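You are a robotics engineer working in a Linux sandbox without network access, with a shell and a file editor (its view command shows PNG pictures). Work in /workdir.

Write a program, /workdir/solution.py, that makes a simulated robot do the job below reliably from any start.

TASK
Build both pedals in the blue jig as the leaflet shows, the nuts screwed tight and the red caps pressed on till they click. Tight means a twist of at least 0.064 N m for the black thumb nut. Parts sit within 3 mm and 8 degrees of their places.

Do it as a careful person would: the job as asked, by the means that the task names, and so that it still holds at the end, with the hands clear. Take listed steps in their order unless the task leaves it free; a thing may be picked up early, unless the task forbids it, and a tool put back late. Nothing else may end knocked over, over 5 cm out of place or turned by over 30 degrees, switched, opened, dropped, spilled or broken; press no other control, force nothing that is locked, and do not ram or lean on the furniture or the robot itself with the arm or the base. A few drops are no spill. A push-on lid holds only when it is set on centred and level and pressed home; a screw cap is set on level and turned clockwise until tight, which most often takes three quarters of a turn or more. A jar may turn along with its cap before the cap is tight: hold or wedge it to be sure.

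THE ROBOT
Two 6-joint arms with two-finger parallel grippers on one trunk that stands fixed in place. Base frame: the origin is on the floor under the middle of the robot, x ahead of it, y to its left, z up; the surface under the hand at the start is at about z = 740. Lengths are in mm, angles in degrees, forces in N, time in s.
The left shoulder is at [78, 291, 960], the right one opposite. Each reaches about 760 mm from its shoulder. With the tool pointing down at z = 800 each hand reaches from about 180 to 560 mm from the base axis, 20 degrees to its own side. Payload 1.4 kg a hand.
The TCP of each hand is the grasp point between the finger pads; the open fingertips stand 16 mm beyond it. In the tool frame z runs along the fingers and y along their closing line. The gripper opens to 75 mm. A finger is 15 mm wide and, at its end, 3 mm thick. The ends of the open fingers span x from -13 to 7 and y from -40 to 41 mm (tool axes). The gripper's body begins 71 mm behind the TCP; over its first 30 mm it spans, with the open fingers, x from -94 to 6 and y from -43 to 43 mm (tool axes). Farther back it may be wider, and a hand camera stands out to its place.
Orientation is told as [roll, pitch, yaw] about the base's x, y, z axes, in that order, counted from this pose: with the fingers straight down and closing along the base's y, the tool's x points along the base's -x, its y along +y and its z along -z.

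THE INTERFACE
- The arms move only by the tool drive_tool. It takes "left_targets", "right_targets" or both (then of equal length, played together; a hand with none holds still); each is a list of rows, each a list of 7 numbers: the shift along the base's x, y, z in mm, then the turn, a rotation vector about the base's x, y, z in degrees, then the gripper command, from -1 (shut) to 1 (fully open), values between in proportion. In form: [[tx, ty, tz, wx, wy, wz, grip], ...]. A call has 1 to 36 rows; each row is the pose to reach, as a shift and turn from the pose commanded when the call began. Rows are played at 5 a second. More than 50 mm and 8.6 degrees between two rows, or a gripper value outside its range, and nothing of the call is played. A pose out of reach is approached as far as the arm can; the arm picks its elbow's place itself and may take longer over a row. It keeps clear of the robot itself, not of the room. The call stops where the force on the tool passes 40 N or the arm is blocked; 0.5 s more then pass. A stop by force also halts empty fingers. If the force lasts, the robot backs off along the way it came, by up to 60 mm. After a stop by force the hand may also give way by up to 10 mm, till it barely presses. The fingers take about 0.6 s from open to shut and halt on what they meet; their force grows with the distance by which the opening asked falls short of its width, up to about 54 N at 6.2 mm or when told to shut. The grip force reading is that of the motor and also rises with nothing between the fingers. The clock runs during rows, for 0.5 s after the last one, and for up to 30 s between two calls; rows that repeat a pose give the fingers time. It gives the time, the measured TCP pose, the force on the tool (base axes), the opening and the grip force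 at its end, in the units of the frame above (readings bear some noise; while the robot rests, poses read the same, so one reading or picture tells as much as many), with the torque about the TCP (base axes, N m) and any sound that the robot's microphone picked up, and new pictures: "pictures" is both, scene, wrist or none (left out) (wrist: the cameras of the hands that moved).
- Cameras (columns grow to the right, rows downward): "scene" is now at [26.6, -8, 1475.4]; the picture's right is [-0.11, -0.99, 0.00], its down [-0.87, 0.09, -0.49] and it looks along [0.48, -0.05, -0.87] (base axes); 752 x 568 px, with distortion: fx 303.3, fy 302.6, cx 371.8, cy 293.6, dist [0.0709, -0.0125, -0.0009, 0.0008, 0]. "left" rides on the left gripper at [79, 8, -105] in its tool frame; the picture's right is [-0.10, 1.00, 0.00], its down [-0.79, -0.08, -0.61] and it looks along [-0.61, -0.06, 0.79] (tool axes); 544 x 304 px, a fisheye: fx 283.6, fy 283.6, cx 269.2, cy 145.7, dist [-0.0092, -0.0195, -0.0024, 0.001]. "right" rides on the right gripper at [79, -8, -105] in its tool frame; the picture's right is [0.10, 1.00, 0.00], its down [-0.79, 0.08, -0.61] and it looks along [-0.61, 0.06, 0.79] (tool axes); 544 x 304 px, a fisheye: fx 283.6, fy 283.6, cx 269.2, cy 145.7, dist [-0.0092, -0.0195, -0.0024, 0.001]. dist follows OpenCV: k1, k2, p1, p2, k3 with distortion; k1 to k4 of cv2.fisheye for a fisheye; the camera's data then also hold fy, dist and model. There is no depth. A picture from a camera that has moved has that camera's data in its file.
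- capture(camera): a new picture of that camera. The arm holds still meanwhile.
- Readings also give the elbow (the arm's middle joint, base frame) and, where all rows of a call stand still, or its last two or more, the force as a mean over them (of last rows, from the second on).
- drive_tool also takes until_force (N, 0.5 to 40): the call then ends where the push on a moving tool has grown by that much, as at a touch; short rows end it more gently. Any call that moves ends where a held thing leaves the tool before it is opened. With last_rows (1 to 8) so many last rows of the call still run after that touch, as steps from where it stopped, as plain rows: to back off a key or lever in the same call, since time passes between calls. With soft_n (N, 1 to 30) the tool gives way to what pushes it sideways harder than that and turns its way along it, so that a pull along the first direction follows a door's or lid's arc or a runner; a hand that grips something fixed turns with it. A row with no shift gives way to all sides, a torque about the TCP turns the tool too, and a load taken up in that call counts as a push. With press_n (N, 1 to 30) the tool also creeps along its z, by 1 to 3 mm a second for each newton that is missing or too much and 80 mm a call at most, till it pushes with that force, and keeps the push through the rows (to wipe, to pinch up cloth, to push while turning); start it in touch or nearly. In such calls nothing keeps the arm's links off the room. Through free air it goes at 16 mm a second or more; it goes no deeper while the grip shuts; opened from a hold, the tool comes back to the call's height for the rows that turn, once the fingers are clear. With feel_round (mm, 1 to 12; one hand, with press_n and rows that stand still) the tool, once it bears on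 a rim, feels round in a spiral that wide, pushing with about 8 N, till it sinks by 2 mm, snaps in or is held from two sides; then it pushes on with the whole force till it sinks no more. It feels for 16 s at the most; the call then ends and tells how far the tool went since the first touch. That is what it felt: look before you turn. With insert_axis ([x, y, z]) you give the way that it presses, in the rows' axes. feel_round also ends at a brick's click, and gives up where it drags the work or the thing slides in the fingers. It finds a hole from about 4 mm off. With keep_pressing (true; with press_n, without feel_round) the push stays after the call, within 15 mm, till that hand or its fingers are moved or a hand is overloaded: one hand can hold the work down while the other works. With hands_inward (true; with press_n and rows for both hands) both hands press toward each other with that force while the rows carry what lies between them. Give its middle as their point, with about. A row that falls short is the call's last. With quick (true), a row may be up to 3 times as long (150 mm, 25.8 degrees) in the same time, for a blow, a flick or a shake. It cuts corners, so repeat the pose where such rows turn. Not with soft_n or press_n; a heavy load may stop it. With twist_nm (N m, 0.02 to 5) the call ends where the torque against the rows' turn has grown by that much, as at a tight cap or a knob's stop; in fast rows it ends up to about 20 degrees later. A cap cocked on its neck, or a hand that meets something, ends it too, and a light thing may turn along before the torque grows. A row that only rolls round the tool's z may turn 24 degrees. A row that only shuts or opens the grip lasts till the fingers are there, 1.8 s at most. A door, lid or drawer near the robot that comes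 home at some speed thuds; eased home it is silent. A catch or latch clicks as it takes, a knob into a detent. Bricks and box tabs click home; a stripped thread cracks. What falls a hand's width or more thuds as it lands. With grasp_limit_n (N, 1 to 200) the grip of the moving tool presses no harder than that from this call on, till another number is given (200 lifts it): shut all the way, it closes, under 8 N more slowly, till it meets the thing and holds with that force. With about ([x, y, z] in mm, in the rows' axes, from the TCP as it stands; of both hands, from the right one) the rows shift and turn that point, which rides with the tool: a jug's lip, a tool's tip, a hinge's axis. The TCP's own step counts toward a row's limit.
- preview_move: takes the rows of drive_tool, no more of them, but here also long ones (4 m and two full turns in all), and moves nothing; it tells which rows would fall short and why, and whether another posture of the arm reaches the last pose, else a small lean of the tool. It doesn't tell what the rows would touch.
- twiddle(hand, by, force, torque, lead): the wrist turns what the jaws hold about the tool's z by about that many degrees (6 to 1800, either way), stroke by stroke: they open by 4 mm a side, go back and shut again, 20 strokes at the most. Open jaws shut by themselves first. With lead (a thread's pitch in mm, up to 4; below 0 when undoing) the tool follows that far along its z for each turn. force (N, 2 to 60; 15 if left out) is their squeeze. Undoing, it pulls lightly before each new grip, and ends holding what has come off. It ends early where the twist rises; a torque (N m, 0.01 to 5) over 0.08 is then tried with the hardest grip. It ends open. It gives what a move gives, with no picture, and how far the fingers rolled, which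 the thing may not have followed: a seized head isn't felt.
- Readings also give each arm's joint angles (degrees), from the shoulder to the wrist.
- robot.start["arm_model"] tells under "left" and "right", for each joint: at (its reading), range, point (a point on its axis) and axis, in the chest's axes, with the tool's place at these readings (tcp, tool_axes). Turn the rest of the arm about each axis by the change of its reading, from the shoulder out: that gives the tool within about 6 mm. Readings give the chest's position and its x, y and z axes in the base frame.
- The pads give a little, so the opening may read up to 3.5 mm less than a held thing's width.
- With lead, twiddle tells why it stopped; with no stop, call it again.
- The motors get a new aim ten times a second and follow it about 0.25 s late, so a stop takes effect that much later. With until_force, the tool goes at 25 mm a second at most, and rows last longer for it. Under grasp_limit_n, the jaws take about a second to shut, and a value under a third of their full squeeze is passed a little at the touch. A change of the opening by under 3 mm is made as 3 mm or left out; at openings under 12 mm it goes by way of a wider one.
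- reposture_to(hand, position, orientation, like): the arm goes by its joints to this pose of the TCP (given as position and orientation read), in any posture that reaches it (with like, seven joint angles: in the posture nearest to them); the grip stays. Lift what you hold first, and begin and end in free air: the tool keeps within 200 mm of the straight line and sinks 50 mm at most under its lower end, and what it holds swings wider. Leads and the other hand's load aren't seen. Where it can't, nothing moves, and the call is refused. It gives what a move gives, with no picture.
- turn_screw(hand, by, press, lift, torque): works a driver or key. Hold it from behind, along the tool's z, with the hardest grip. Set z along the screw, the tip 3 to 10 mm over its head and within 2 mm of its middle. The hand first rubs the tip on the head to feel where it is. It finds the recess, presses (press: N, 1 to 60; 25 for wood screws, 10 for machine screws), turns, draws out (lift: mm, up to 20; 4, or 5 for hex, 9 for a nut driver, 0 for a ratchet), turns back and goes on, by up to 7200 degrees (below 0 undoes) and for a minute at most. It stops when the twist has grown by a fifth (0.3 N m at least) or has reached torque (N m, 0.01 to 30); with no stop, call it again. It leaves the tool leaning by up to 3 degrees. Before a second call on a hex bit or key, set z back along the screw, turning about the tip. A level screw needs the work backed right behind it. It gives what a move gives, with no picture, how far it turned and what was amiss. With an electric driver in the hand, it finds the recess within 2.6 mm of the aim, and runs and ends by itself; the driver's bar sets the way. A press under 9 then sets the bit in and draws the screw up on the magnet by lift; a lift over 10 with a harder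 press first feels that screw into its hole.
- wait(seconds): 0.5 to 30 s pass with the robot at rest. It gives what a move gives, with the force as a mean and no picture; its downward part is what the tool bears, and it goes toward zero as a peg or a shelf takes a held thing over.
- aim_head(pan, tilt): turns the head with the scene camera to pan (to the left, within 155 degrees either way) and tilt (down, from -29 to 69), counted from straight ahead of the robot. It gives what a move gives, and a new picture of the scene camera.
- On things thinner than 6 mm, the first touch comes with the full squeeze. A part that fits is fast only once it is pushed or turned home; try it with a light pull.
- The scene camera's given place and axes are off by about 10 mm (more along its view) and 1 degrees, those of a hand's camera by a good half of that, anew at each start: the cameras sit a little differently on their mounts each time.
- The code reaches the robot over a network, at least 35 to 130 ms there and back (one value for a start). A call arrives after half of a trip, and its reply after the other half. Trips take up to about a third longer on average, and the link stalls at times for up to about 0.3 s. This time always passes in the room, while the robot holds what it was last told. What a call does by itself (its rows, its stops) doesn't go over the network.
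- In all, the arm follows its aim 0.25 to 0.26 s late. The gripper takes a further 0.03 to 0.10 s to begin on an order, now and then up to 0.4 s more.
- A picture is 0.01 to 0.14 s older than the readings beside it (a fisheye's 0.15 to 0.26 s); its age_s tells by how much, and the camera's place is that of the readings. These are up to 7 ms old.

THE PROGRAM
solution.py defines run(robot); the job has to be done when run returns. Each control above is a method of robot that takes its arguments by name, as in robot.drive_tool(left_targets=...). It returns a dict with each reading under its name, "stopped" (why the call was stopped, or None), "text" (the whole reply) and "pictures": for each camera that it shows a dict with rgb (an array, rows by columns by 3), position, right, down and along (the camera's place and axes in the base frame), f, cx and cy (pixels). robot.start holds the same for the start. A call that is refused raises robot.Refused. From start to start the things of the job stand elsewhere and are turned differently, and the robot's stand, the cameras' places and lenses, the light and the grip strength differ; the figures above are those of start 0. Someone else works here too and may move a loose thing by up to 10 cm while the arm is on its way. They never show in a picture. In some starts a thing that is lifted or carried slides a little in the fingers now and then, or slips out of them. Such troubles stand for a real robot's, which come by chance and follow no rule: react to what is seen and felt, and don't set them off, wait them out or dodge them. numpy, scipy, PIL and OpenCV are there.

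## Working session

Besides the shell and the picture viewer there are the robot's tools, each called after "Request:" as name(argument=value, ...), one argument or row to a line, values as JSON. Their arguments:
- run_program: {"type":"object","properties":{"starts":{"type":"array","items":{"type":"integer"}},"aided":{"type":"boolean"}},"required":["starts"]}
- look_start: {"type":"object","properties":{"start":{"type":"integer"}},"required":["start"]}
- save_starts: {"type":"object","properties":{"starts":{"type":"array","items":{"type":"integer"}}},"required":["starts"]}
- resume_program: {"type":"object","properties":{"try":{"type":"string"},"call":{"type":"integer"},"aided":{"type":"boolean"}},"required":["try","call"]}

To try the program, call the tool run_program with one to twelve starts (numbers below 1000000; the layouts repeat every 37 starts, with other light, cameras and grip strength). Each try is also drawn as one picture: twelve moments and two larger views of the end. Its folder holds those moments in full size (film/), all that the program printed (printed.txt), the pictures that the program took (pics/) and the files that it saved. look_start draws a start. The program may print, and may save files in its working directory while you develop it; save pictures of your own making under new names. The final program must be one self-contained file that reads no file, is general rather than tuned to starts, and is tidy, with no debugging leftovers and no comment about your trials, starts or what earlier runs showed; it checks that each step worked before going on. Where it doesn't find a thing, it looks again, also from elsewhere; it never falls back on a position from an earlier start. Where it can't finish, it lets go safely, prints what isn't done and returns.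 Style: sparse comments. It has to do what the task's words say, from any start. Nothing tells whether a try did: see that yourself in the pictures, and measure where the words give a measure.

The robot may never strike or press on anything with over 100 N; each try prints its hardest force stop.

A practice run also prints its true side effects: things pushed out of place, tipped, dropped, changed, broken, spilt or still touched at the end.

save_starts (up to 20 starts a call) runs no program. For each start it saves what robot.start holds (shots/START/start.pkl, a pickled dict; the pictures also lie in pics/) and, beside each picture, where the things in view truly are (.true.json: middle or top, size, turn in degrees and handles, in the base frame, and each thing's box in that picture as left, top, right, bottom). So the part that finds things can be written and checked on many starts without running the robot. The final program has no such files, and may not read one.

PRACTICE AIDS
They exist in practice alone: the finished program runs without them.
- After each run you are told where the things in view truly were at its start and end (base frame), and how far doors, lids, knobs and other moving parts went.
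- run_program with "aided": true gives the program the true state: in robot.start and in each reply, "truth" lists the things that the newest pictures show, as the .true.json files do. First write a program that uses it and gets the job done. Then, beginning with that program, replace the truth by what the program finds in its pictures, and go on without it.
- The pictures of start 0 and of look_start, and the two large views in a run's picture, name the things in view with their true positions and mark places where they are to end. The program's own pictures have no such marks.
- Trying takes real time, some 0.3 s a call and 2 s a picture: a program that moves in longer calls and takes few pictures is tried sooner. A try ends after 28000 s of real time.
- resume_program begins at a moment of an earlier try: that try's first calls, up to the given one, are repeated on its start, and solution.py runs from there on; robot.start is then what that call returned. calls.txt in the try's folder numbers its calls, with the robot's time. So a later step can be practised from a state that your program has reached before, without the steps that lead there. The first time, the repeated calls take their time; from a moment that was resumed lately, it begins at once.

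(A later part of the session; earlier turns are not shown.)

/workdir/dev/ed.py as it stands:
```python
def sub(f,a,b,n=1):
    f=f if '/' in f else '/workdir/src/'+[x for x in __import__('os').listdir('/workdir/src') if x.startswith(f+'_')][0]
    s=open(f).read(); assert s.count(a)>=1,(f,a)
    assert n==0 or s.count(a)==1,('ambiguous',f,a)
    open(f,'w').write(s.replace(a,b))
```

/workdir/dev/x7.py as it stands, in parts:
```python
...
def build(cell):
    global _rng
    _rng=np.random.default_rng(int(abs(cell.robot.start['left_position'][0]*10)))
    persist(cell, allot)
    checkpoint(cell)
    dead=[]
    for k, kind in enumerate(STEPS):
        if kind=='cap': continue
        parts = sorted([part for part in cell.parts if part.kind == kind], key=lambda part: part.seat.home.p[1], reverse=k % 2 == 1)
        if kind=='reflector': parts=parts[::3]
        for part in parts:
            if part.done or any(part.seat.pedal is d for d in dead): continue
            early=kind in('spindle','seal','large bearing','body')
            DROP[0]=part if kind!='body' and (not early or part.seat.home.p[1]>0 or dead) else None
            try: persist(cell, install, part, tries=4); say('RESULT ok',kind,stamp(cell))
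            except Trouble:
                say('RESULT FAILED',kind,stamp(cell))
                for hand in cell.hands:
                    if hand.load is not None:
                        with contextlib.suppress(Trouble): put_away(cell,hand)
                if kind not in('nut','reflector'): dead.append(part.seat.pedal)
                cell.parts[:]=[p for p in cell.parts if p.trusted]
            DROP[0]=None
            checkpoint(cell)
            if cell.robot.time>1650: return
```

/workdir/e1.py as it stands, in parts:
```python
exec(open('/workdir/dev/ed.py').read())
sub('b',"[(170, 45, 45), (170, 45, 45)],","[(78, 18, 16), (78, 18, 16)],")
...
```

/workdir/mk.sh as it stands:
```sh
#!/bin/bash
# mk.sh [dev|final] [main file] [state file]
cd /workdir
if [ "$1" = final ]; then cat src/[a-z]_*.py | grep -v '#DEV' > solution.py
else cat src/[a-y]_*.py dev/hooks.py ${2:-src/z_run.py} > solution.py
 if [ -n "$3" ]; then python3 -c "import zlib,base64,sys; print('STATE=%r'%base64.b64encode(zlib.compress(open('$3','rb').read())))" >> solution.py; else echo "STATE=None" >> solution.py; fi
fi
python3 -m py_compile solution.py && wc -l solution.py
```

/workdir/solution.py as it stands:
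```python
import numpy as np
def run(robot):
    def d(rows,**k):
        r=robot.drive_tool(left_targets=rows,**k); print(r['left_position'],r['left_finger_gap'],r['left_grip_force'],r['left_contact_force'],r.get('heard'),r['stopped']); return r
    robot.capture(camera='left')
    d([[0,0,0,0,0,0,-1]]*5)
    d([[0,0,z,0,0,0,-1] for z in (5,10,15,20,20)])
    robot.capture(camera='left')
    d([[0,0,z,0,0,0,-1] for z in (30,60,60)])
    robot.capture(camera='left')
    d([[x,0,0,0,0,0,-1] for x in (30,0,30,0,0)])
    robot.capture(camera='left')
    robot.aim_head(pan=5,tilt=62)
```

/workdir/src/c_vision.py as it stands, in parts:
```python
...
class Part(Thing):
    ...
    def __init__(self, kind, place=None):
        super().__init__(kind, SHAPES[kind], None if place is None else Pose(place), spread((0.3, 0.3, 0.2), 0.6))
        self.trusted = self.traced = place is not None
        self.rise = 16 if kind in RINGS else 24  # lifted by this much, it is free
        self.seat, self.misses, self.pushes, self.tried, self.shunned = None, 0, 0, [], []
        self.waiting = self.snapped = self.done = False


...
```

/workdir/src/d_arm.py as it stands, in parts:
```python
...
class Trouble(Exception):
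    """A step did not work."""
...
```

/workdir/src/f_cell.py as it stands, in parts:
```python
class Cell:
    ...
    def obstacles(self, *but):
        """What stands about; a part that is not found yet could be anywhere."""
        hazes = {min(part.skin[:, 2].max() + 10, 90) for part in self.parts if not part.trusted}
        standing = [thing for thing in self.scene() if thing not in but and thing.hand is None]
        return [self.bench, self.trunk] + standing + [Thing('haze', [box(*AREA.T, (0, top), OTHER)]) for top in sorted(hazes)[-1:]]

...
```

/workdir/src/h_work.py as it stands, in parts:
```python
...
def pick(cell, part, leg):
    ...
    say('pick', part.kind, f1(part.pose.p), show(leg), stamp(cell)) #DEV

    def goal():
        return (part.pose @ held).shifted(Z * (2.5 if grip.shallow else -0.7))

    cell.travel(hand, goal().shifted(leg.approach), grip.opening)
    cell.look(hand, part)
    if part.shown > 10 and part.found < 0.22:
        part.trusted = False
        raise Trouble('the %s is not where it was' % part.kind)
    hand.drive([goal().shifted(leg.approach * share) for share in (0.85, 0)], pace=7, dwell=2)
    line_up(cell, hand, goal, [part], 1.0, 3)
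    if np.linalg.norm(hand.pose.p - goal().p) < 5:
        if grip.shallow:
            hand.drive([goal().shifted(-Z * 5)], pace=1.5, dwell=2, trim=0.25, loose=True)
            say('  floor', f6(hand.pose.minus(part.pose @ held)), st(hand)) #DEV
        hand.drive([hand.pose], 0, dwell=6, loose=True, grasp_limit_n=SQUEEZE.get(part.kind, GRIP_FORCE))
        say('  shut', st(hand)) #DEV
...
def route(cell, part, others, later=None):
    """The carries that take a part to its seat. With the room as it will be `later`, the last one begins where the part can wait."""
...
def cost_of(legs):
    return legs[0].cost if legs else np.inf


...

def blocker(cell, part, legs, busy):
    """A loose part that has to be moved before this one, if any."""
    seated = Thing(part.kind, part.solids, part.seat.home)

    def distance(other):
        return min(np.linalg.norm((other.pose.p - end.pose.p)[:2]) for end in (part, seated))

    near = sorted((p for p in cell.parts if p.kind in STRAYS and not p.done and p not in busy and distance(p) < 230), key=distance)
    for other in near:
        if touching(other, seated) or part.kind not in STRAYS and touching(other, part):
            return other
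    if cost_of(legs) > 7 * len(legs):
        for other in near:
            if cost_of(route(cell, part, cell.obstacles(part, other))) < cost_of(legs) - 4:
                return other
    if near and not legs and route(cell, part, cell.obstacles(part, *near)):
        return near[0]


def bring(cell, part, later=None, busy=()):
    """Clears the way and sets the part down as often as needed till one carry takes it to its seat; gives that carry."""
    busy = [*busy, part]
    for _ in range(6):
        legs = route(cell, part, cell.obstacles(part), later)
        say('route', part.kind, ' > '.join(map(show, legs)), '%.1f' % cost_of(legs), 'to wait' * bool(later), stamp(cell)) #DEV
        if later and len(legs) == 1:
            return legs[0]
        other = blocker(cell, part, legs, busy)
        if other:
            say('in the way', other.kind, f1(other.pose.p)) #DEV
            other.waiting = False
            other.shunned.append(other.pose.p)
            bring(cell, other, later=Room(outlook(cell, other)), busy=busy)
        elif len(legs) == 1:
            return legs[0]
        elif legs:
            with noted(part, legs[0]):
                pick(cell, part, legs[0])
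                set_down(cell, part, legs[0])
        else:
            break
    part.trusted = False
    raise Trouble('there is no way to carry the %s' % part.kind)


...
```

```bash
cd /workdir; sed -i "s/DROP\[0\]=part if kind!='body' and (not early or part.seat.home.p\[1\]>0 or dead) else None/DROP[0]=part if kind not in('body','spindle') and (not early or part.seat.home.p[1]>0) else None/" dev/x7.py; (cat src/z_run.py; echo; cat dev/x7.py) > dev/x7m.py; ./mk.sh dev dev/x7m.py; export OMP_NUM_THREADS=1; timeout 500 python3 dev/sim.py stub 4 drop 2>&1 | tail -5; grep -E 'floor|TROUBLE' off/stub_4/log.txt | head
```

```text
2312 solution.py
Trying again: there is no way to carry the body
Giving up: there is no way to carry the body
Stopped: a step failed 6 times
Not fitted: large bearing, large bearing, bush, bush, seal, seal, small bearing, small bearing, nut, nut, reflector, reflector, reflector, reflector, spindle, spindle, body, body, cap, cap
stub 4 drop placed 0 of 20 sim t 271 cpu 168 looks 54 {'TROUBLE': 6, 'set down': 4, 'in the way': 9}grep: off/stub_4/log.txt: No such file or directory
```

```bash
cd /workdir; ls -t off | head -3; d=off/$(ls -t off | grep '_4' | head -1); grep -v -E '^  #|^    miss' $d/log.txt | cut -c1-170 | head -70
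```

```text
stub_0
stub_29
stub_36
base [332.0 25.0 752.0] 0.0
== checkpoint (c24 t59 r2)
later body [155.0 -181.0 1.0] 0.6 (c24 t59 r2)
later body [180.0 215.0 4.0] 0.4 (c24 t59 r2)
later cap [94.0 -84.0 0.0] 2.0 (c24 t59 r3)
later cap [143.0 329.2 -12.0] 0.1 (c24 t59 r3)
route spindle r(0,15)(0,15) g[0.0 60.0] d0 to[149.8 -64.0] 0.0  (c24 t59 r4)
pick spindle [102.9 -280.0 2.0] r(0,15)(0,15) g[0.0 60.0] d0 to[149.8 -64.0] (c24 t59 r4)
  shut gap 8.5 F[0.0 0.0 0.0] lag[0.0 -0.0 0.0]
    WORLD drop spindle [161.2 -286.3 9.6] [-0.5 0.9 -0.1]
  raised: the spindle slipped out of the fingers
TROUBLE the spindle slipped out of the fingers (c34 t78 r4)
route spindle r(-59,3)(90,3) g[0.0 60.0] d0 to[45.0 -190.1] > r(-90,-38)(0,55) g[0.0 60.0] d0 to[149.8 -64.0] 19.2  (c45 t101 r18)
in the way body [155.0 -181.0 1.0]
route body  inf to wait (c45 t101 r38)
in the way cap [94.0 -84.0 0.0]
route cap r(0,10)(0,10) g[0.0 15.0] d0 to[50.0 0.0] > r(0,20)(15,20) g[0.0 15.0] d3 to[149.8 -64.0] 3.3 to wait (c45 t101 r38)
pick cap [94.0 -84.0 0.0] r(0,10)(0,10) g[0.0 15.0] d0 to[50.0 0.0] (c45 t101 r38)
  shut gap 25.3 F[0.0 0.0 0.0] lag[0.0 -0.0 0.0]
set down cap [50.0 0.0 0.0] [0.0 0.0 1.0] (c52 t112 r38)
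  down [0.1 -0.1 -0.0][0.0 0.0 0.0] gap 25.3 F[0.0 0.0 0.0] lag[0.0 -0.0 2.5]
    WORLD let go cap [50.1 -0.1 0.0] drop 0.0
route cap r(0,20)(15,20) g[0.0 15.0] d3 to[149.8 -64.0] 0.2 to wait (c64 t127 r39)
route body  inf to wait (c64 t127 r40)
in the way cap [50.1 -0.1 0.0]
route cap l(0,10)(0,10) g[0.0 15.0] d0 to[55.0 70.0] > r(0,20)(15,20) g[0.0 15.0] d3 to[149.8 -64.0] 3.3 to wait (c64 t127 r41)
pick cap [50.1 -0.1 0.0] l(0,10)(0,10) g[0.0 15.0] d0 to[55.0 70.0] (c64 t127 r41)
  shut gap 25.3 F[0.0 0.0 0.0] lag[0.0 0.0 0.0]
set down cap [55.0 70.0 0.0] [0.0 0.0 1.0] (c72 t144 r41)
  down [-0.0 -0.0 -0.0][0.0 -0.0 -0.0] gap 25.3 F[0.0 0.0 0.0] lag[0.0 0.0 2.5]
    WORLD let go cap [55.0 70.1 0.0] drop 0.0
route cap r(0,20)(15,20) g[0.0 15.0] d3 to[149.8 -64.0] 0.2 to wait (c84 t159 r41)
route body  inf to wait (c84 t159 r42)
in the way cap [55.0 70.1 0.0]
route cap r(45,15)(30,15) g[0.0 15.0] d0 to[45.0 -190.0] > r(30,20)(15,20) g[0.0 15.0] d3 to[149.8 -64.0] 3.3 to wait (c84 t159 r43)
pick cap [55.0 70.1 0.0] r(45,15)(30,15) g[0.0 15.0] d0 to[45.0 -190.0] (c84 t159 r43)
  shut gap 25.3 F[0.0 0.0 0.0] lag[0.0 -0.0 0.0]
set down cap [45.0 -190.0 0.0] [0.0 0.0 1.0] (c92 t178 r43)
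  down [-0.0 0.1 -0.0][-0.0 0.0 0.0] gap 25.3 F[0.0 0.0 0.0] lag[0.0 -0.0 2.5]
    WORLD let go cap [45.0 -189.9 0.0] drop 0.0
route cap r(30,20)(15,20) g[0.0 15.0] d3 to[149.8 -64.0] 0.2 to wait (c104 t196 r44)
route body  inf to wait (c104 t196 r46)
in the way cap [45.0 -189.9 0.0]
route cap l(-60,25)(0,25) g[0.0 15.0] d0 to[45.0 190.0] > l(0,30)(-45,30) g[0.0 15.0] d3 to[149.8 -64.0] 5.0 to wait (c104 t196 r47)
pick cap [45.0 -189.9 0.0] l(-60,25)(0,25) g[0.0 15.0] d0 to[45.0 190.0] (c104 t196 r47)
  shut gap 25.3 F[0.0 0.0 0.0] lag[0.0 -0.0 0.0]
set down cap [45.0 190.0 0.0] [0.0 0.0 1.0] (c112 t214 r48)
  down [-0.0 -0.1 -0.0][0.0 0.0 -0.0] gap 25.3 F[0.0 0.0 0.0] lag[0.0 -0.0 2.5]
    WORLD let go cap [45.0 189.9 0.0] drop 0.0
route cap l(0,30)(-45,30) g[0.0 15.0] d3 to[149.8 -64.0] 1.2 to wait (c124 t234 r49)
route body  inf to wait (c124 t234 r51)
  raised: there is no way to carry the body
TROUBLE there is no way to carry the body (c124 t234 r51)
route spindle r(-59,3)(90,3) g[0.0 60.0] d0 to[45.0 -190.1] > r(-90,-38)(0,55) g[0.0 60.0] d0 to[149.8 -64.0] 19.2  (c130 t248 r71)
in the way body [155.0 -181.0 1.0]
route body  inf to wait (c130 t248 r81)
  raised: there is no way to carry the body
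TROUBLE there is no way to carry the body (c130 t248 r81)
route spindle r(-59,3)(90,3) g[0.0 60.0] d0 to[45.0 -190.1] > r(-90,-38)(0,55) g[0.0 60.0] d0 to[149.8 -64.0] 19.2  (c134 t254 r100)
in the way body [155.0 -181.0 1.0]
route body  inf to wait (c134 t254 r110)
  raised: there is no way to carry the body
TROUBLE there is no way to carry the body (c134 t254 r110)
route spindle r(-59,3)(90,3) g[0.0 60.0] d0 to[45.0 -190.1] > r(-90,-38)(0,55) g[0.0 60.0] d0 to[149.8 -64.0] 19.2  (c138 t260 r129)
in the way body [155.0 -181.0 1.0]
route body  inf to wait (c138 t260 r140)
  raised: there is no way to carry the body
TROUBLE there is no way to carry the body (c138 t260 r140)
route spindle r(-59,3)(90,3) g[0.0 60.0] d0 to[45.0 -190.1] > r(-90,-38)(0,55) g[0.0 60.0] d0 to[149.8 -64.0] 19.2  (c142 t267 r159)
in the way body [155.0 -181.0 1.0]
```

```bash
cd /workdir; cat dev/sim.py
```

```text
# offline harness: python3 dev/sim.py stub|render start [faults]
import sys,os,pickle,json,time,glob,shutil
mode,N=sys.argv[1],int(sys.argv[2]); FAULT=sys.argv[3] if len(sys.argv)>3 else ''
d='/workdir/off/%s_%d%s'%(mode,N,FAULT); shutil.rmtree(d,ignore_errors=True); os.makedirs(d); os.chdir(d)
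for _f in sorted(glob.glob('/workdir/src/[a-y]_*.py'))+['/workdir/dev/hooks.py',os.environ.get('MAIN','/workdir/src/z_run.py')]: exec(compile(open(_f).read(),_f,'exec'))
STATE=None
from scipy.spatial.transform import Rotation as Rot
rng=np.random.default_rng(N)
def truths(n): return [t for c in ('scene','left','right') for t in json.load(open(f'/workdir/shots/{n%37}/pics/000_{c}.true.json'))['things']]
O=np.mean(np.unique([t['centre'] for t in truths(N) if t['name']=='large pedal bearing'],axis=0),0); O[2]=752
BASE=Pose(O)
def world():
    W=[Thing(k,SHAPES[k],Pose(p)) for k,p in HOMES]
    for c,t in {tuple(t['centre']):t for t in truths(N) if t['name']=='pedal body'}.items():
        p=np.array(c)-O; yaw,tilt=t['yaw'],t['tilt']; flip=180*rng.integers(2)
        R=turn(Z,yaw+90+flip)@turn(Y,tilt if tilt>20 else 0)
        if N%37==15 and p[1]>0: R=turn(Z,yaw+flip+90)@turn(X,90); p=np.array((216,143,31.))
        W.append(Thing('body',SHAPES['body'],Pose(p-R@(0,0,40),R)))
    caps=pickle.load(open('/workdir/dev/caps.pkl','rb')).get(N%37,[])[:2]; caps=[c for c in caps if c[0][0]<310]
    for kind,count in (('body',2-sum(w.kind=='body' for w in W)),('cap',2)):
      for k in range(count):
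        if kind=='cap' and k<len(caps):
            p,ax=caps[k]; R=swing(Z,ax*rng.choice((1,-1))) if abs(ax[2])<.5 else np.eye(3)
            p=np.r_[p[:2],floor_at(p)+(13 if abs(ax[2])<.5 else 13.5)]; W.append(Thing('cap',SHAPES['cap'],Pose(p-R@(0,0,13.5),R)))
        else:
            W.append(Thing(kind,SHAPES[kind])); scatter(W[-1],W)
    return W
def scatter(w,W,near=None,rest=None):
    sh=Silhouette(w.kind,[],[]); pts=np.vstack([o.pose@o.skin for o in W if o is not w]+[BOARD.skin[BOARD.skin[:,2]>1]])
    for _ in range(5000):
        p=rng.uniform((-70,-340),(200,340)) if near is None else near[:2]+rng.uniform(-70,70,2)
        pose=sh.resting(p,turn(Z,rng.uniform(0,360))@(np.eye(3) if rest is None else rest),floor_at(p)); s=pose@w.skin
        if len({floor_at(q) for q in s})==1 and floor_at(p)<5 and within(s).all() and min(so.distance(pose.local(pts[np.linalg.norm(pts-pose.p,axis=1)<200])).min(initial=99) for so in w.solids)>(8 if w.kind in STRAYS else 2): w.pose=pose; return
    raise SystemExit('no scatter')
BOARD=Thing('board',board_solids()); W=world()
for w in W: w.holder=None; w.fine=np.vstack([s.skin(1.0) for s in w.solids]); w.at=None
WORST={}
class Robot:
    class Refused(Exception): pass
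    def __init__(s):
        s.start=pickle.load(open(f'/workdir/shots/{N%37}/start.pkl','rb')); s.t=0; s.cmd={}; s.read={}; s.gap={}; s.mount={}; s.arm={}; s.held={}; s.bulk={}; s.picks=0; s.room=None
        chest=Pose(s.start['chest position'],square(np.array(s.start['chest axes']).T))
        for h in ('left','right'):
            r,p,y=s.start[h+'_orientation']; s.cmd[h]=s.read[h]=Pose(s.start[h+'_position'],turn(Z,y)@turn(Y,p)@turn(X,r)@DOWN); s.gap[h]=75.; s.held[h]=None
            s.mount[h]=s.cmd[h].inv()@camera_pose(s.start['pictures'][h]); s.arm[h]=Arm(s.start['arm_model'][h],chest)
    def true(s,h): return BASE.inv()@s.read[h]
    def reply(s,stopped=None,heard=None,pictures={}):
        r=dict(stopped=stopped,text='',time=s.t,pictures=pictures,heard=heard)
        for h in s.cmd:
            r[h+'_position']=s.read[h].p.copy(); r[h+'_orientation']=Rot.from_matrix(s.read[h].R@DOWN).as_euler('xyz',degrees=True)
            r[h+'_finger_gap']=s.gap[h]; r[h+'_contact_force']=np.zeros(3); r[h+'_moment']=np.zeros(3)
        return r
    def seat(s,w):
        mid=w.pose@w.skin.mean(0)
        for y in ([a+b for a in (64,-64) for b in (36.9,-36.9)] if w.kind=='reflector' else (64,-64)):
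            if np.hypot(mid[0]-JIG_X,mid[1]-y)<2.5 and abs(w.pose.axis[2])>.99 and mid[2]-w.skin.mean(0)[2]<STEPS[w.kind][0]+STEPS[w.kind][2][0][0]: return y,mid[2]-w.skin.mean(0)[2]-STEPS[w.kind][0]
    def let_go(s,h):
        w=s.held[h]; s.held[h]=None; s.room=None; seat=s.seat(w)
        if seat:
            if w.at is None: w.at={'nut':5.8,'cap':3.5,'small bearing':5.5,'seal':8*(N%2),'bush':6.8*(N%2)}.get(w.kind,0)
            w.pose=Pose((JIG_X,seat[0],STEPS[w.kind][0]+w.at))
        else:
            rest=max(RESTS[w.kind]+((INVERTED,) if w.kind in RINGS else ()),key=lambda R:max(abs(R[2]@w.pose.R[2]) if abs(R[2,2])<.5 else R[2]@w.pose.R[2],-1))
            up=w.pose.R[2]; want=rest[2]*(np.sign(rest[2]@up) if abs(rest[2,2])<.5 else 1)
            if w.kind not in SYMMETRY and abs(up[2])<.7: want=unit(up*(1,1,0))
            mid=w.pose@w.skin.mean(0); w.pose=w.pose.turned(swing(w.pose.R@want,Z),mid); drop=(w.pose@w.skin)[:,2].min()-floor_at(mid); w.pose=w.pose.shifted(-Z*drop)
            say('    WORLD let go',w.kind,f1(w.pose.p),'drop %.1f'%drop)
    def drive_tool(s,left_targets=None,right_targets=None,**o):
        h='left' if left_targets else 'right'; rows=left_targets or right_targets; origin=s.cmd[h]; last=np.zeros(6); stopped=heard=None
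        if not 1<=len(rows)<=36: raise s.Refused('rows')
        for row in rows:
            x=np.r_[row[:3],np.radians(row[3:6])]; step=Pose().moved(x).minus(Pose().moved(last)); last=x
            if np.linalg.norm(step[:3])>50 or np.degrees(np.linalg.norm(step[3:]))>8.6 or not np.isfinite(row).all(): raise s.Refused('step too long %s'%f6(step))
        for row in rows:
            s.t+=.2; before=s.true(h); s.cmd[h]=s.read[h]=origin.moved(np.r_[row[:3],np.radians(row[3:6])]); ask=(row[6]+1)*37.5
            room=s.arm[h].inverse(s.cmd[h].p[None],s.cmd[h].R[None])[1]
            if room.min()<0: say('    WORLD out of reach',h,f1(room))
            w=s.held[h]
            if w is not None and ask>s.gap[h]+1: s.let_go(h); w=None
            if w is None:
                s.gap[h]=ask
                if ask<1:
                    def wide(c):
                        q=s.true(h).local(c.pose@c.fine); q=q[(np.abs(q[:,0])<6.3)&(q[:,2]<14)&(q[:,2]>-13)&(np.abs(q[:,1])<s.was+2)]
                        return -np.ptp(q[:,1]) if len(q) else 0
                    for c in sorted(W,key=wide):
                        q=s.true(h).local(c.pose@c.fine); q=q[(np.abs(q[:,0])<6.3)&(q[:,2]<14)&(q[:,2]>-13)&(np.abs(q[:,1])<s.was+2)]
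                        if len(q):
                            w=s.held[h]=c; s.gap[h]=np.ptp(q[:,1])-.7; c.rel=(s.true(h).inv()@c.pose).shifted(-Y*(q[:,1].max()+q[:,1].min())/2*(c.at is None)); s.room=None; s.carried=0
                            if c.at is None: s.picks+=1
                            break
                else: s.was=ask/2
            if w is None and s.gap[h]<15:
                toe=min((s.true(h)@(x,0,14) for x in (6.3,-5.7)),key=lambda p:p[2])
                for c in W:
                    if c.at is not None and c.kind in TOES and np.hypot(*(toe-c.pose.p)[:2])<12:
                        deep=c.pose.p[2]+c.skin[:,2].max()-toe[2]
                        if c.at and deep>9: c.pose=c.pose.shifted(-Z*c.at); deep-=c.at; c.at=0; heard='snap' if c.kind=='cap' else None
                        if deep>0: s.read[h]=s.read[h].shifted(Z*deep); toe=toe+Z*deep
            if w is not None:
                w.pose=s.true(h)@w.rel; seat=s.seat(w); s.carried+=1
                if seat:
                    floor=w.at if w.at is not None else {'nut':5.8,'cap':3.5}.get(w.kind,0)
                    if w.kind=='nut' and seat[1]<floor+.5:
                        floor=w.at=floor+wrap(s.true(h).yaw-before.yaw)/360*0+(-wrap((before@Pose(R=DOWN)).yaw-(s.true(h)@Pose(R=DOWN)).yaw)/360)
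                        if floor<0: floor=w.at=0; stopped='stopped: the torque grew by the amount asked'
                    pass
                    if seat[1]<floor: s.read[h]=s.read[h].shifted(Z*(floor-seat[1])); w.pose=s.true(h)@w.rel
                elif w.at is None:
                    low=(w.pose@w.skin)[:,2].min()-floor_at(w.pose@w.skin.mean(0))
                    if low<0 and s.carried>8: s.read[h]=s.read[h].shifted(-Z*low); w.pose=s.true(h)@w.rel
                    if s.carried==12 and 'slide' in FAULT and s.picks%3==0: w.rel=w.rel.turned(turn(Y,rng.uniform(-8,8)),Z*7).shifted(Z*rng.uniform(0,3)); say('    WORLD slide')
                    if s.carried==16 and 'drop' in FAULT and s.picks%5==1:
                        s.held[h]=None; s.gap[h]=0; s.room=None; scatter(w,W,w.pose.p,RESTS[w.kind][-1] if w.kind not in RINGS else None); say('    WORLD drop',w.kind,f1(w.pose.p),f1(w.pose.axis)); w=None
            if mode=='stub':
                s.room=s.room or Room([BOARD]+[c for c in W if c not in s.held.values()])
                g=round(s.gap[h]); s.bulk[h,g]=s.bulk.get((h,g)) or Bulk(hand_solids(g,s.mount[h]))
                gap=s.room.clearance(s.true(h),s.bulk[h,g],5)
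                if gap<0: say('    WORLD collision %.1f'%gap,h,f1(s.true(h).p))
                if w is not None and not s.seat(w) and s.carried>14:
                    q=w.pose.local(s.room.points); q=q[np.linalg.norm(q-w.skin.mean(0),axis=1)<70]
                    if len(q) and min(so.distance(q).min() for so in w.solids)<-.5: say('    WORLD load collision',w.kind,f1(w.pose.p))
            if stopped: s.cmd[h]=s.read[h]; break
        s.t+=.6
        if 'move' in FAULT and s.t>getattr(s,'next',90):
            s.next=s.t+200; w=rng.choice([w for w in W if w.at is None and w.kind in STRAYS and w not in s.held.values()] or [None])
            if w: scatter(w,W,w.pose.p); s.room=None; say('    WORLD moved',w.kind,f1(w.pose.p))
        return s.reply(stopped,heard)
    def wait(s,seconds): s.t+=seconds; return s.reply()
    def shot(s,name,cam):
        p=dict(s.start['pictures'][name]); c=BASE@cam; p.update(position=c.p,right=c.R[:,0],down=c.R[:,1],along=c.R[:,2]); s.t+=.3
        if mode=='render':
            v=View(p,cam); things=[BOARD]+W
            for h in s.cmd: things.append(Thing('f',finger_solids(s.gap[h]),s.true(h)))
            uv=np.stack(np.meshgrid(*(np.arange(n,dtype=float) for n in v.size)),-1).reshape(-1,2)
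            col=np.mean([trace(v,things,v.rays(uv+o))[1] for o in ((-.25,-.25),(.25,.25))],0).reshape(v.rgb.shape)
            p['rgb']=np.clip(cv2.GaussianBlur(col,(0,0),.6)+rng.normal(0,2,col.shape),0,255).astype(np.uint8)
        return s.reply(pictures={name:p})
    def capture(s,camera): return s.shot(camera,s.true(camera)@s.mount[camera])
    def aim_head(s,pan,tilt): return s.shot('scene',BASE.inv()@camera_pose(s.start['pictures']['scene']))
ROBOT=Robot()
Hand.calibrate=lambda s,p:1
def checkpoint(c,extra=None): say('== checkpoint',stamp(c))
if mode=='stub':
    def twin(part): return min((w for w in W if w.kind==part.kind),key=lambda w:np.linalg.norm(w.pose@w.skin.mean(0)-where(part)@part.skin.mean(0)))
    def off(w,part): return np.linalg.norm(w.pose@w.skin.mean(0)-where(part)@part.skin.mean(0))
    class V: pass
    def look(cell,hand,*free,learn=True):
        cell.robot.capture(camera=hand.side); v=V(); v.pose=ROBOT.true(hand.side); v.camera=v.pose@hand.mount; v.good=v.fisheye=True
        if learn: hand.learn(v.pose,spread(.2,.06)/2)
        for part in free:
            w=twin(part); part.shown=50; part.found=0.8 if off(w,part)<6 else 0
            if part.found and not part.done:
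                pose=w.pose if part.hand is None else v.pose.inv()@w.pose; mid=part.pose@part.skin.mean(0)
                part.pose=part.pose.turned(swing(part.pose.axis,pose.axis*np.sign(pose.axis@part.pose.axis)),mid).shifted(pose@w.skin.mean(0)-mid)
        LOG.append(0); return v
    Cell.look=look
    def follow(*a): pass
    def overview(cell):
        for hand in cell.hands: cell.park(hand)
        return BASE,None
    def hunt(cell,part,view=None):
        part.trusted=False
        w=min((w for w in W if w.kind==part.kind and all(not o.trusted or o.kind!=w.kind or off(w,o)>8 for o in cell.parts)),key=lambda w:off(w,part))
        mid=w.pose@w.skin.mean(0); views=[]
        for k in range(2): views.append(glance(cell,np.r_[mid[:2],floor_at(mid)+10],views))
        pose=Pose(w.pose.p) if w.pose.axis[2]>.997 and w.kind not in SYMMETRY else w.pose
        part.put(pose,spread(1,1)); part.trusted,part.traced,part.misses,part.rise=True,True,0,24
    def find(seat,cell,part,view):
        w=twin(part) ; part.trusted=np.linalg.norm((w.pose.p-seat.home.p)[:2])<2; part.rise=seat.edges[0][0]+8
        if part.trusted: part.put(w.pose,spread(.5,1.5))
        return part.trusted
    Seat.find=find
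if len(sys.argv)>4: exec(open('/workdir/'+sys.argv[4]).read()); sys.exit()
t0=time.process_time()
run(ROBOT)
log=open('log.txt').read()
print(mode,N,FAULT,'placed',sum(w.at==0 for w in W),'of',len(W),'sim t %.0f cpu %.0f looks %d'%(ROBOT.t,time.process_time()-t0,len(LOG)),{k:log.count(k) for k in ('TROUBLE','WORLD coll','WORLD load','out of reach','set down','in the way','Traceback') if k in log})
```

```bash
cd /workdir; cat > /tmp/e.py <<'E'
exec(open('/workdir/dev/ed.py').read())
sub('h',"def blocker(cell, part, legs, busy):","def blocker(cell, part, legs, later, busy):")
sub('h',"""    near = sorted((p for p in cell.parts if p.kind in STRAYS and not p.done and p not in busy and distance(p) < 230), key=distance)
""","""    loose = [other for other in cell.parts if other.kind in STRAYS and not other.done and not (legs and other.stuck)]
    near = sorted((other for other in loose if other not in busy and distance(other) < 230), key=distance)
""")
sub('h',"cell.obstacles(part, other))) < cost_of(legs) - 4","cell.obstacles(part, other), later)) < cost_of(legs) - 4")
sub('h',"route(cell, part, cell.obstacles(part, *near)):","route(cell, part, cell.obstacles(part, *near), later):")
sub('h',"other = blocker(cell, part, legs, busy)","other = blocker(cell, part, legs, later, busy)")
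sub('h',"""    part.trusted = False
    raise Trouble('there is no way to carry""","""    part.trusted, part.stuck = False, True
    raise Trouble('there is no way to carry""")
sub('c',"self.waiting = self.snapped = self.done = False","self.waiting = self.stuck = self.snapped = self.done = False")
E
python3 /tmp/e.py; export OMP_NUM_THREADS=1; cat /tmp/all.txt | tail -n +21; pkill -f "for a in 2 3 15"; pkill -f dev/sim.py; (timeout 550 python3 dev/sim.py stub 4 drop 2>&1 | tail -3) & (timeout 500 python3 dev/sim.py stub 25 2>&1 | tail -3); wait
```

```text
stub 19  placed 20 of 20 sim t 1083 cpu 26 looks 166 {'WORLD coll': 92}
stub 34  placed 20 of 20 sim t 1036 cpu 25 looks 158 {'WORLD coll': 34}
stub 35  placed 20 of 20 sim t 1119 cpu 39 looks 172 {'WORLD coll': 115, 'set down': 1}
stub 36  placed 20 of 20 sim t 1013 cpu 38 looks 157 {'WORLD coll': 37}
stub 29  placed 20 of 20 sim t 1076 cpu 37 looks 166 {'WORLD coll': 92}
stub 0  placed 20 of 20 sim t 1073 cpu 82 looks 167 {'WORLD coll': 40, 'set down': 2}
Both pedals are built.
stub 25  placed 20 of 20 sim t 1339 cpu 77 looks 210 {'WORLD coll': 110, 'set down': 5}
Trying again: the reflector slipped out of the fingers
Both pedals are built.
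stub 4 drop placed 20 of 20 sim t 1598 cpu 183 looks 259 {'TROUBLE': 8, 'WORLD coll': 173, 'set down': 7, 'in the way': 1}
```

```bash
cd /workdir; rm -rf bak/src_r024; cp -r src bak/src_r024; ./mk.sh dev dev/x7m.py
```

```text
2313 solution.py
```

Request:
run_program(
  starts=[0,4,13,19],
  aided=true,
)

```text
start 0: the program ran to its end; ended at 1362 s after 539 calls; force stops 0; side effects: none; picture: runs/024_start0/film.png
truly, at the start (base frame, mm): pedal spindle middle [435.0, 255.0, 814.0], turned -90.0 degrees; green shaft seal middle [332.0, 130.0, 764.0], turned -90.0 degrees; large pedal bearing middle [332.0, 20.0, 765.0], turned -90.0 degrees; pedal body middle [512.0, 190.0, 796.0], turned -90.0 degrees; small pedal bearing middle [332.0, 185.0, 765.0], turned -90.0 degrees; brass bush middle [332.0, 75.0, 766.0], turned -90.0 degrees; amber reflector middle [420.0, 140.0, 782.0], turned -90.0 degrees; amber reflector middle [420.0, 195.0, 782.0], turned -90.0 degrees; pedal spindle middle [435.0, -305.0, 814.0], turned -90.0 degrees; green shaft seal middle [332.0, -180.0, 764.0], turned -90.0 degrees; large pedal bearing middle [332.0, -70.0, 765.0], turned -90.0 degrees; pedal body middle [380.0, -207.0, 792.0], turned -99.0 degrees; small pedal bearing middle [332.0, -235.0, 765.0], turned -90.0 degrees; brass bush middle [332.0, -125.0, 766.0], turned -90.0 degrees; amber reflector middle [420.0, -190.0, 782.0], turned -90.0 degrees; amber reflector middle [420.0, -245.0, 782.0], turned -90.0 degrees
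truly, at the end (base frame, mm): pedal spindle middle [482.0, 39.0, 816.0], turned -90.0 degrees; green shaft seal middle [482.0, 39.0, 778.0], turned -70.0 degrees; pedal body middle [482.0, 39.0, 820.0], turned -89.0 degrees; small pedal bearing middle [432.0, 94.0, 755.0], turned -140.0 degrees; brass bush middle [332.0, 75.0, 766.0], turned -90.0 degrees; amber reflector middle [420.0, 140.0, 782.0], turned -90.0 degrees; amber reflector middle [420.0, 195.0, 782.0], turned -90.0 degrees; pedal spindle middle [482.0, -89.0, 816.0], turned -90.0 degrees; green shaft seal middle [482.0, -89.0, 778.0], turned -76.0 degrees; pedal body middle [482.0, -89.0, 820.0], turned -90.0 degrees; small pedal bearing middle [482.0, -89.0, 857.0], turned 155.0 degrees; brass bush middle [443.0, -66.0, 756.0], turned -155.0 degrees; amber reflector middle [420.0, -190.0, 782.0], turned -90.0 degrees; amber reflector middle [420.0, -245.0, 782.0], turned -90.0 degrees; black thumb nut middle [332.0, 240.0, 767.0], turned -90.0 degrees; red dust cap middle [497.0, 275.0, 766.0], turned -19.0 degrees
Trying again: the seal slipped out of the fingers
Trying again: the large bearing slipped out of the fingers
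Trying again: the small bearing slipped out of the fingers
Trying again: the small bearing slipped out of the fingers
Trying again: there is no way to carry the small bearing
Trying again: there is no way to carry the small bearing
Giving up: there is no way to carry the small bearing
Trying again: the bush slipped out of the fingers
Trying again: there is no way to carry the bush
Trying again: there is no way to carry the bush
Giving up: there is no way to carry the bush
Not fitted: bush, nut, nut, reflector, reflector, reflector, reflector, cap, cap

start 4: the program ran to its end; ended at 1094 s after 412 calls; force stops 0; side effects: none; picture: runs/024_start4/film.png
truly, at the start (base frame, mm): pedal spindle middle [435.0, 305.0, 814.0], turned -90.0 degrees; green shaft seal middle [332.0, 180.0, 764.0], turned -90.0 degrees; large pedal bearing middle [332.0, 70.0, 765.0], turned -90.0 degrees; pedal body middle [512.0, 240.0, 796.0], turned -90.0 degrees; small pedal bearing middle [332.0, 235.0, 765.0], turned -90.0 degrees; brass bush middle [332.0, 125.0, 766.0], turned -90.0 degrees; amber reflector middle [420.0, 190.0, 782.0], turned -90.0 degrees; amber reflector middle [420.0, 245.0, 782.0], turned -90.0 degrees; pedal spindle middle [435.0, -255.0, 814.0], turned -90.0 degrees; green shaft seal middle [332.0, -130.0, 764.0], turned -90.0 degrees; large pedal bearing middle [332.0, -20.0, 765.0], turned -90.0 degrees; pedal body middle [487.0, -156.0, 793.0], turned 140.0 degrees; small pedal bearing middle [332.0, -185.0, 765.0], turned -90.0 degrees; brass bush middle [332.0, -75.0, 766.0], turned -90.0 degrees; amber reflector middle [420.0, -140.0, 782.0], turned -90.0 degrees; amber reflector middle [420.0, -195.0, 782.0],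 turned -90.0 degrees
truly, at the end (base frame, mm): pedal spindle middle [482.0, 89.0, 816.0], turned -90.0 degrees; green shaft seal middle [482.0, 89.0, 778.0], turned -123.0 degrees; pedal body middle [482.0, 89.0, 820.0], turned -90.0 degrees; small pedal bearing middle [278.0, 101.0, 749.0], turned 89.0 degrees; brass bush middle [332.0, 125.0, 766.0], turned -90.0 degrees; amber reflector middle [420.0, 190.0, 782.0], turned -90.0 degrees; amber reflector middle [420.0, 245.0, 782.0], turned -90.0 degrees; pedal spindle middle [482.0, -39.0, 816.0], turned -90.0 degrees; green shaft seal middle [482.0, -39.0, 778.0], turned 14.0 degrees; pedal body middle [482.0, -39.0, 820.0], turned 90.0 degrees; small pedal bearing middle [426.0, -71.0, 755.0], turned -91.0 degrees; brass bush middle [332.0, -75.0, 766.0], turned -90.0 degrees; amber reflector middle [420.0, -140.0, 782.0], turned -90.0 degrees; amber reflector middle [420.0, -195.0, 782.0], turned -90.0 degrees; black thumb nut middle [332.0, 290.0, 767.0], turned -90.0 degrees; red dust cap middle [525.0, 334.0, 766.0], turned 136.0 degrees
Trying again: the seal slipped out of the fingers
Trying again: the large bearing slipped out of the fingers
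Trying again: the small bearing slipped out of the fingers
Trying again: there is no way to carry the small bearing
Trying again: there is no way to carry the small bearing
Giving up: the small bearing is not where it was
Trying again: the small bearing slipped out of the fingers
Trying again: there is no way to carry the small bearing
Trying again: there is no way to carry the small bearing
Giving up: there is no way to carry the small bearing
Not fitted: bush, bush, nut, nut, reflector, reflector, reflector, reflector, cap, cap

start 13: the program ran to its end; ended at 1447 s after 570 calls; force stops 0; side effects: none; picture: runs/024_start13/film.png
truly, at the start (base frame, mm): pedal spindle middle [385.0, 305.0, 814.0], turned -90.0 degrees; green shaft seal middle [282.0, 180.0, 764.0], turned -90.0 degrees; large pedal bearing middle [282.0, 70.0, 765.0], turned -90.0 degrees; pedal body middle [328.0, 172.0, 792.0], turned 92.0 degrees; small pedal bearing middle [282.0, 235.0, 765.0], turned -90.0 degrees; brass bush middle [282.0, 125.0, 766.0], turned -90.0 degrees; amber reflector middle [370.0, 190.0, 782.0], turned -90.0 degrees; amber reflector middle [370.0, 245.0, 782.0], turned -90.0 degrees; pedal spindle middle [385.0, -255.0, 814.0], turned -90.0 degrees; green shaft seal middle [282.0, -130.0, 764.0], turned -90.0 degrees; large pedal bearing middle [282.0, -20.0, 765.0], turned -90.0 degrees; pedal body middle [432.0, -276.0, 792.0], turned 75.0 degrees; small pedal bearing middle [282.0, -185.0, 765.0], turned -90.0 degrees; brass bush middle [282.0, -75.0, 766.0], turned -90.0 degrees; amber reflector middle [370.0, -140.0, 782.0], turned -90.0 degrees; amber reflector middle [370.0, -195.0, 782.0], turned -90.0 degrees
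truly, at the end (base frame, mm): pedal spindle middle [426.0, 87.0, 816.0], turned -91.0 degrees; green shaft seal middle [426.0, 87.0, 778.0], turned -126.0 degrees; large pedal bearing middle [407.0, 108.0, 775.0], turned -137.0 degrees; pedal body middle [323.0, 171.0, 792.0], turned 91.0 degrees; small pedal bearing middle [279.0, 235.0, 765.0], turned -91.0 degrees; brass bush middle [277.0, 125.0, 766.0], turned -91.0 degrees; amber reflector middle [366.0, 189.0, 782.0], turned -91.0 degrees; amber reflector middle [367.0, 244.0, 782.0], turned -91.0 degrees; pedal spindle middle [424.0, -42.0, 816.0], turned -91.0 degrees; green shaft seal middle [424.0, -42.0, 778.0], turned 164.0 degrees; pedal body middle [424.0, -42.0, 820.0], turned 90.0 degrees; small pedal bearing middle [335.0, -137.0, 755.0], turned -95.0 degrees; brass bush middle [274.0, -75.0, 766.0], turned -91.0 degrees; amber reflector middle [360.0, -141.0, 782.0], turned -89.0 degrees; amber reflector middle [359.0, -197.0, 782.0], turned -91.0 degrees; black thumb nut middle [280.0, 290.0, 767.0], turned -91.0 degrees
Trying again: the seal slipped out of the fingers
Trying again: the large bearing slipped out of the fingers
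Trying again: there is no way to carry the large bearing
Trying again: there is no way to carry the large bearing
Giving up: the large bearing did not reach its seat
Trying again: the small bearing slipped out of the fingers
Trying again: the small bearing slipped out of the fingers
Trying again: there is no way to carry the small bearing
Giving up: a small bearing is not to be found
Not fitted: large bearing, bush, bush, small bearing, nut, nut, reflector, reflector, reflector, reflector, body, cap, cap

start 19: the program ran to its end; ended at 725 s after 256 calls; force stops 0; side effects: none; picture: runs/024_start19/film.png
truly, at the start (base frame, mm): pedal spindle middle [485.0, 305.0, 814.0], turned -90.0 degrees; green shaft seal middle [382.0, 180.0, 764.0], turned -90.0 degrees; large pedal bearing middle [382.0, 70.0, 765.0], turned -90.0 degrees; pedal body middle [597.0, 175.0, 792.0], turned 90.0 degrees; small pedal bearing middle [382.0, 235.0, 765.0], turned -90.0 degrees; brass bush middle [382.0, 125.0, 766.0], turned -90.0 degrees; amber reflector middle [470.0, 190.0, 782.0], turned -90.0 degrees; amber reflector middle [470.0, 245.0, 782.0], turned -90.0 degrees; pedal spindle middle [485.0, -255.0, 814.0], turned -90.0 degrees; green shaft seal middle [382.0, -130.0, 764.0], turned -90.0 degrees; large pedal bearing middle [382.0, -20.0, 765.0], turned -90.0 degrees; pedal body middle [437.0, -14.0, 792.0], turned -109.0 degrees; small pedal bearing middle [382.0, -185.0, 765.0], turned -90.0 degrees; brass bush middle [382.0, -75.0, 766.0], turned -90.0 degrees; amber reflector middle [470.0, -140.0, 782.0], turned -90.0 degrees; amber reflector middle [470.0, -195.0, 782.0], turned -90.0 degrees
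truly, at the end (base frame, mm): pedal spindle middle [532.0, 89.0, 816.0], turned -150.0 degrees; green shaft seal middle [532.0, 89.0, 778.0], turned -133.0 degrees; large pedal bearing middle [490.0, 74.0, 755.0], turned -157.0 degrees; pedal body middle [597.0, 175.0, 792.0], turned 90.0 degrees; small pedal bearing middle [382.0, 235.0, 765.0], turned -90.0 degrees; brass bush middle [382.0, 125.0, 766.0], turned -90.0 degrees; amber reflector middle [470.0, 190.0, 782.0], turned -90.0 degrees; amber reflector middle [470.0, 245.0, 782.0], turned -90.0 degrees; pedal spindle middle [532.0, -39.0, 816.0], turned -90.0 degrees; pedal body middle [532.0, -39.0, 820.0], turned -90.0 degrees; small pedal bearing middle [397.0, -70.0, 755.0], turned 108.0 degrees; brass bush middle [381.0, -75.0, 766.0], turned -88.0 degrees; amber reflector middle [470.0, -140.0, 782.0], turned -90.0 degrees; amber reflector middle [470.0, -195.0, 782.0], turned -90.0 degrees; black thumb nut middle [382.0, 290.0, 767.0], turned -90.0 degrees; red dust cap middle [432.0, 77.0, 766.0], turned -42.0 degrees
Trying again: the seal slipped out of the fingers
Trying again: the large bearing slipped out of the fingers
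Trying again: there is no way to carry the large bearing
Trying again: there is no way to carry the large bearing
Giving up: there is no way to carry the large bearing
Trying again: the small bearing slipped out of the fingers
Trying again: there is no way to carry the small bearing
Trying again: the fingers did not get the small bearing
Giving up: there is no way to carry the small bearing
Not fitted: bush, bush, small bearing, nut, nut, reflector, reflector, reflector, reflector, body, cap, cap
```

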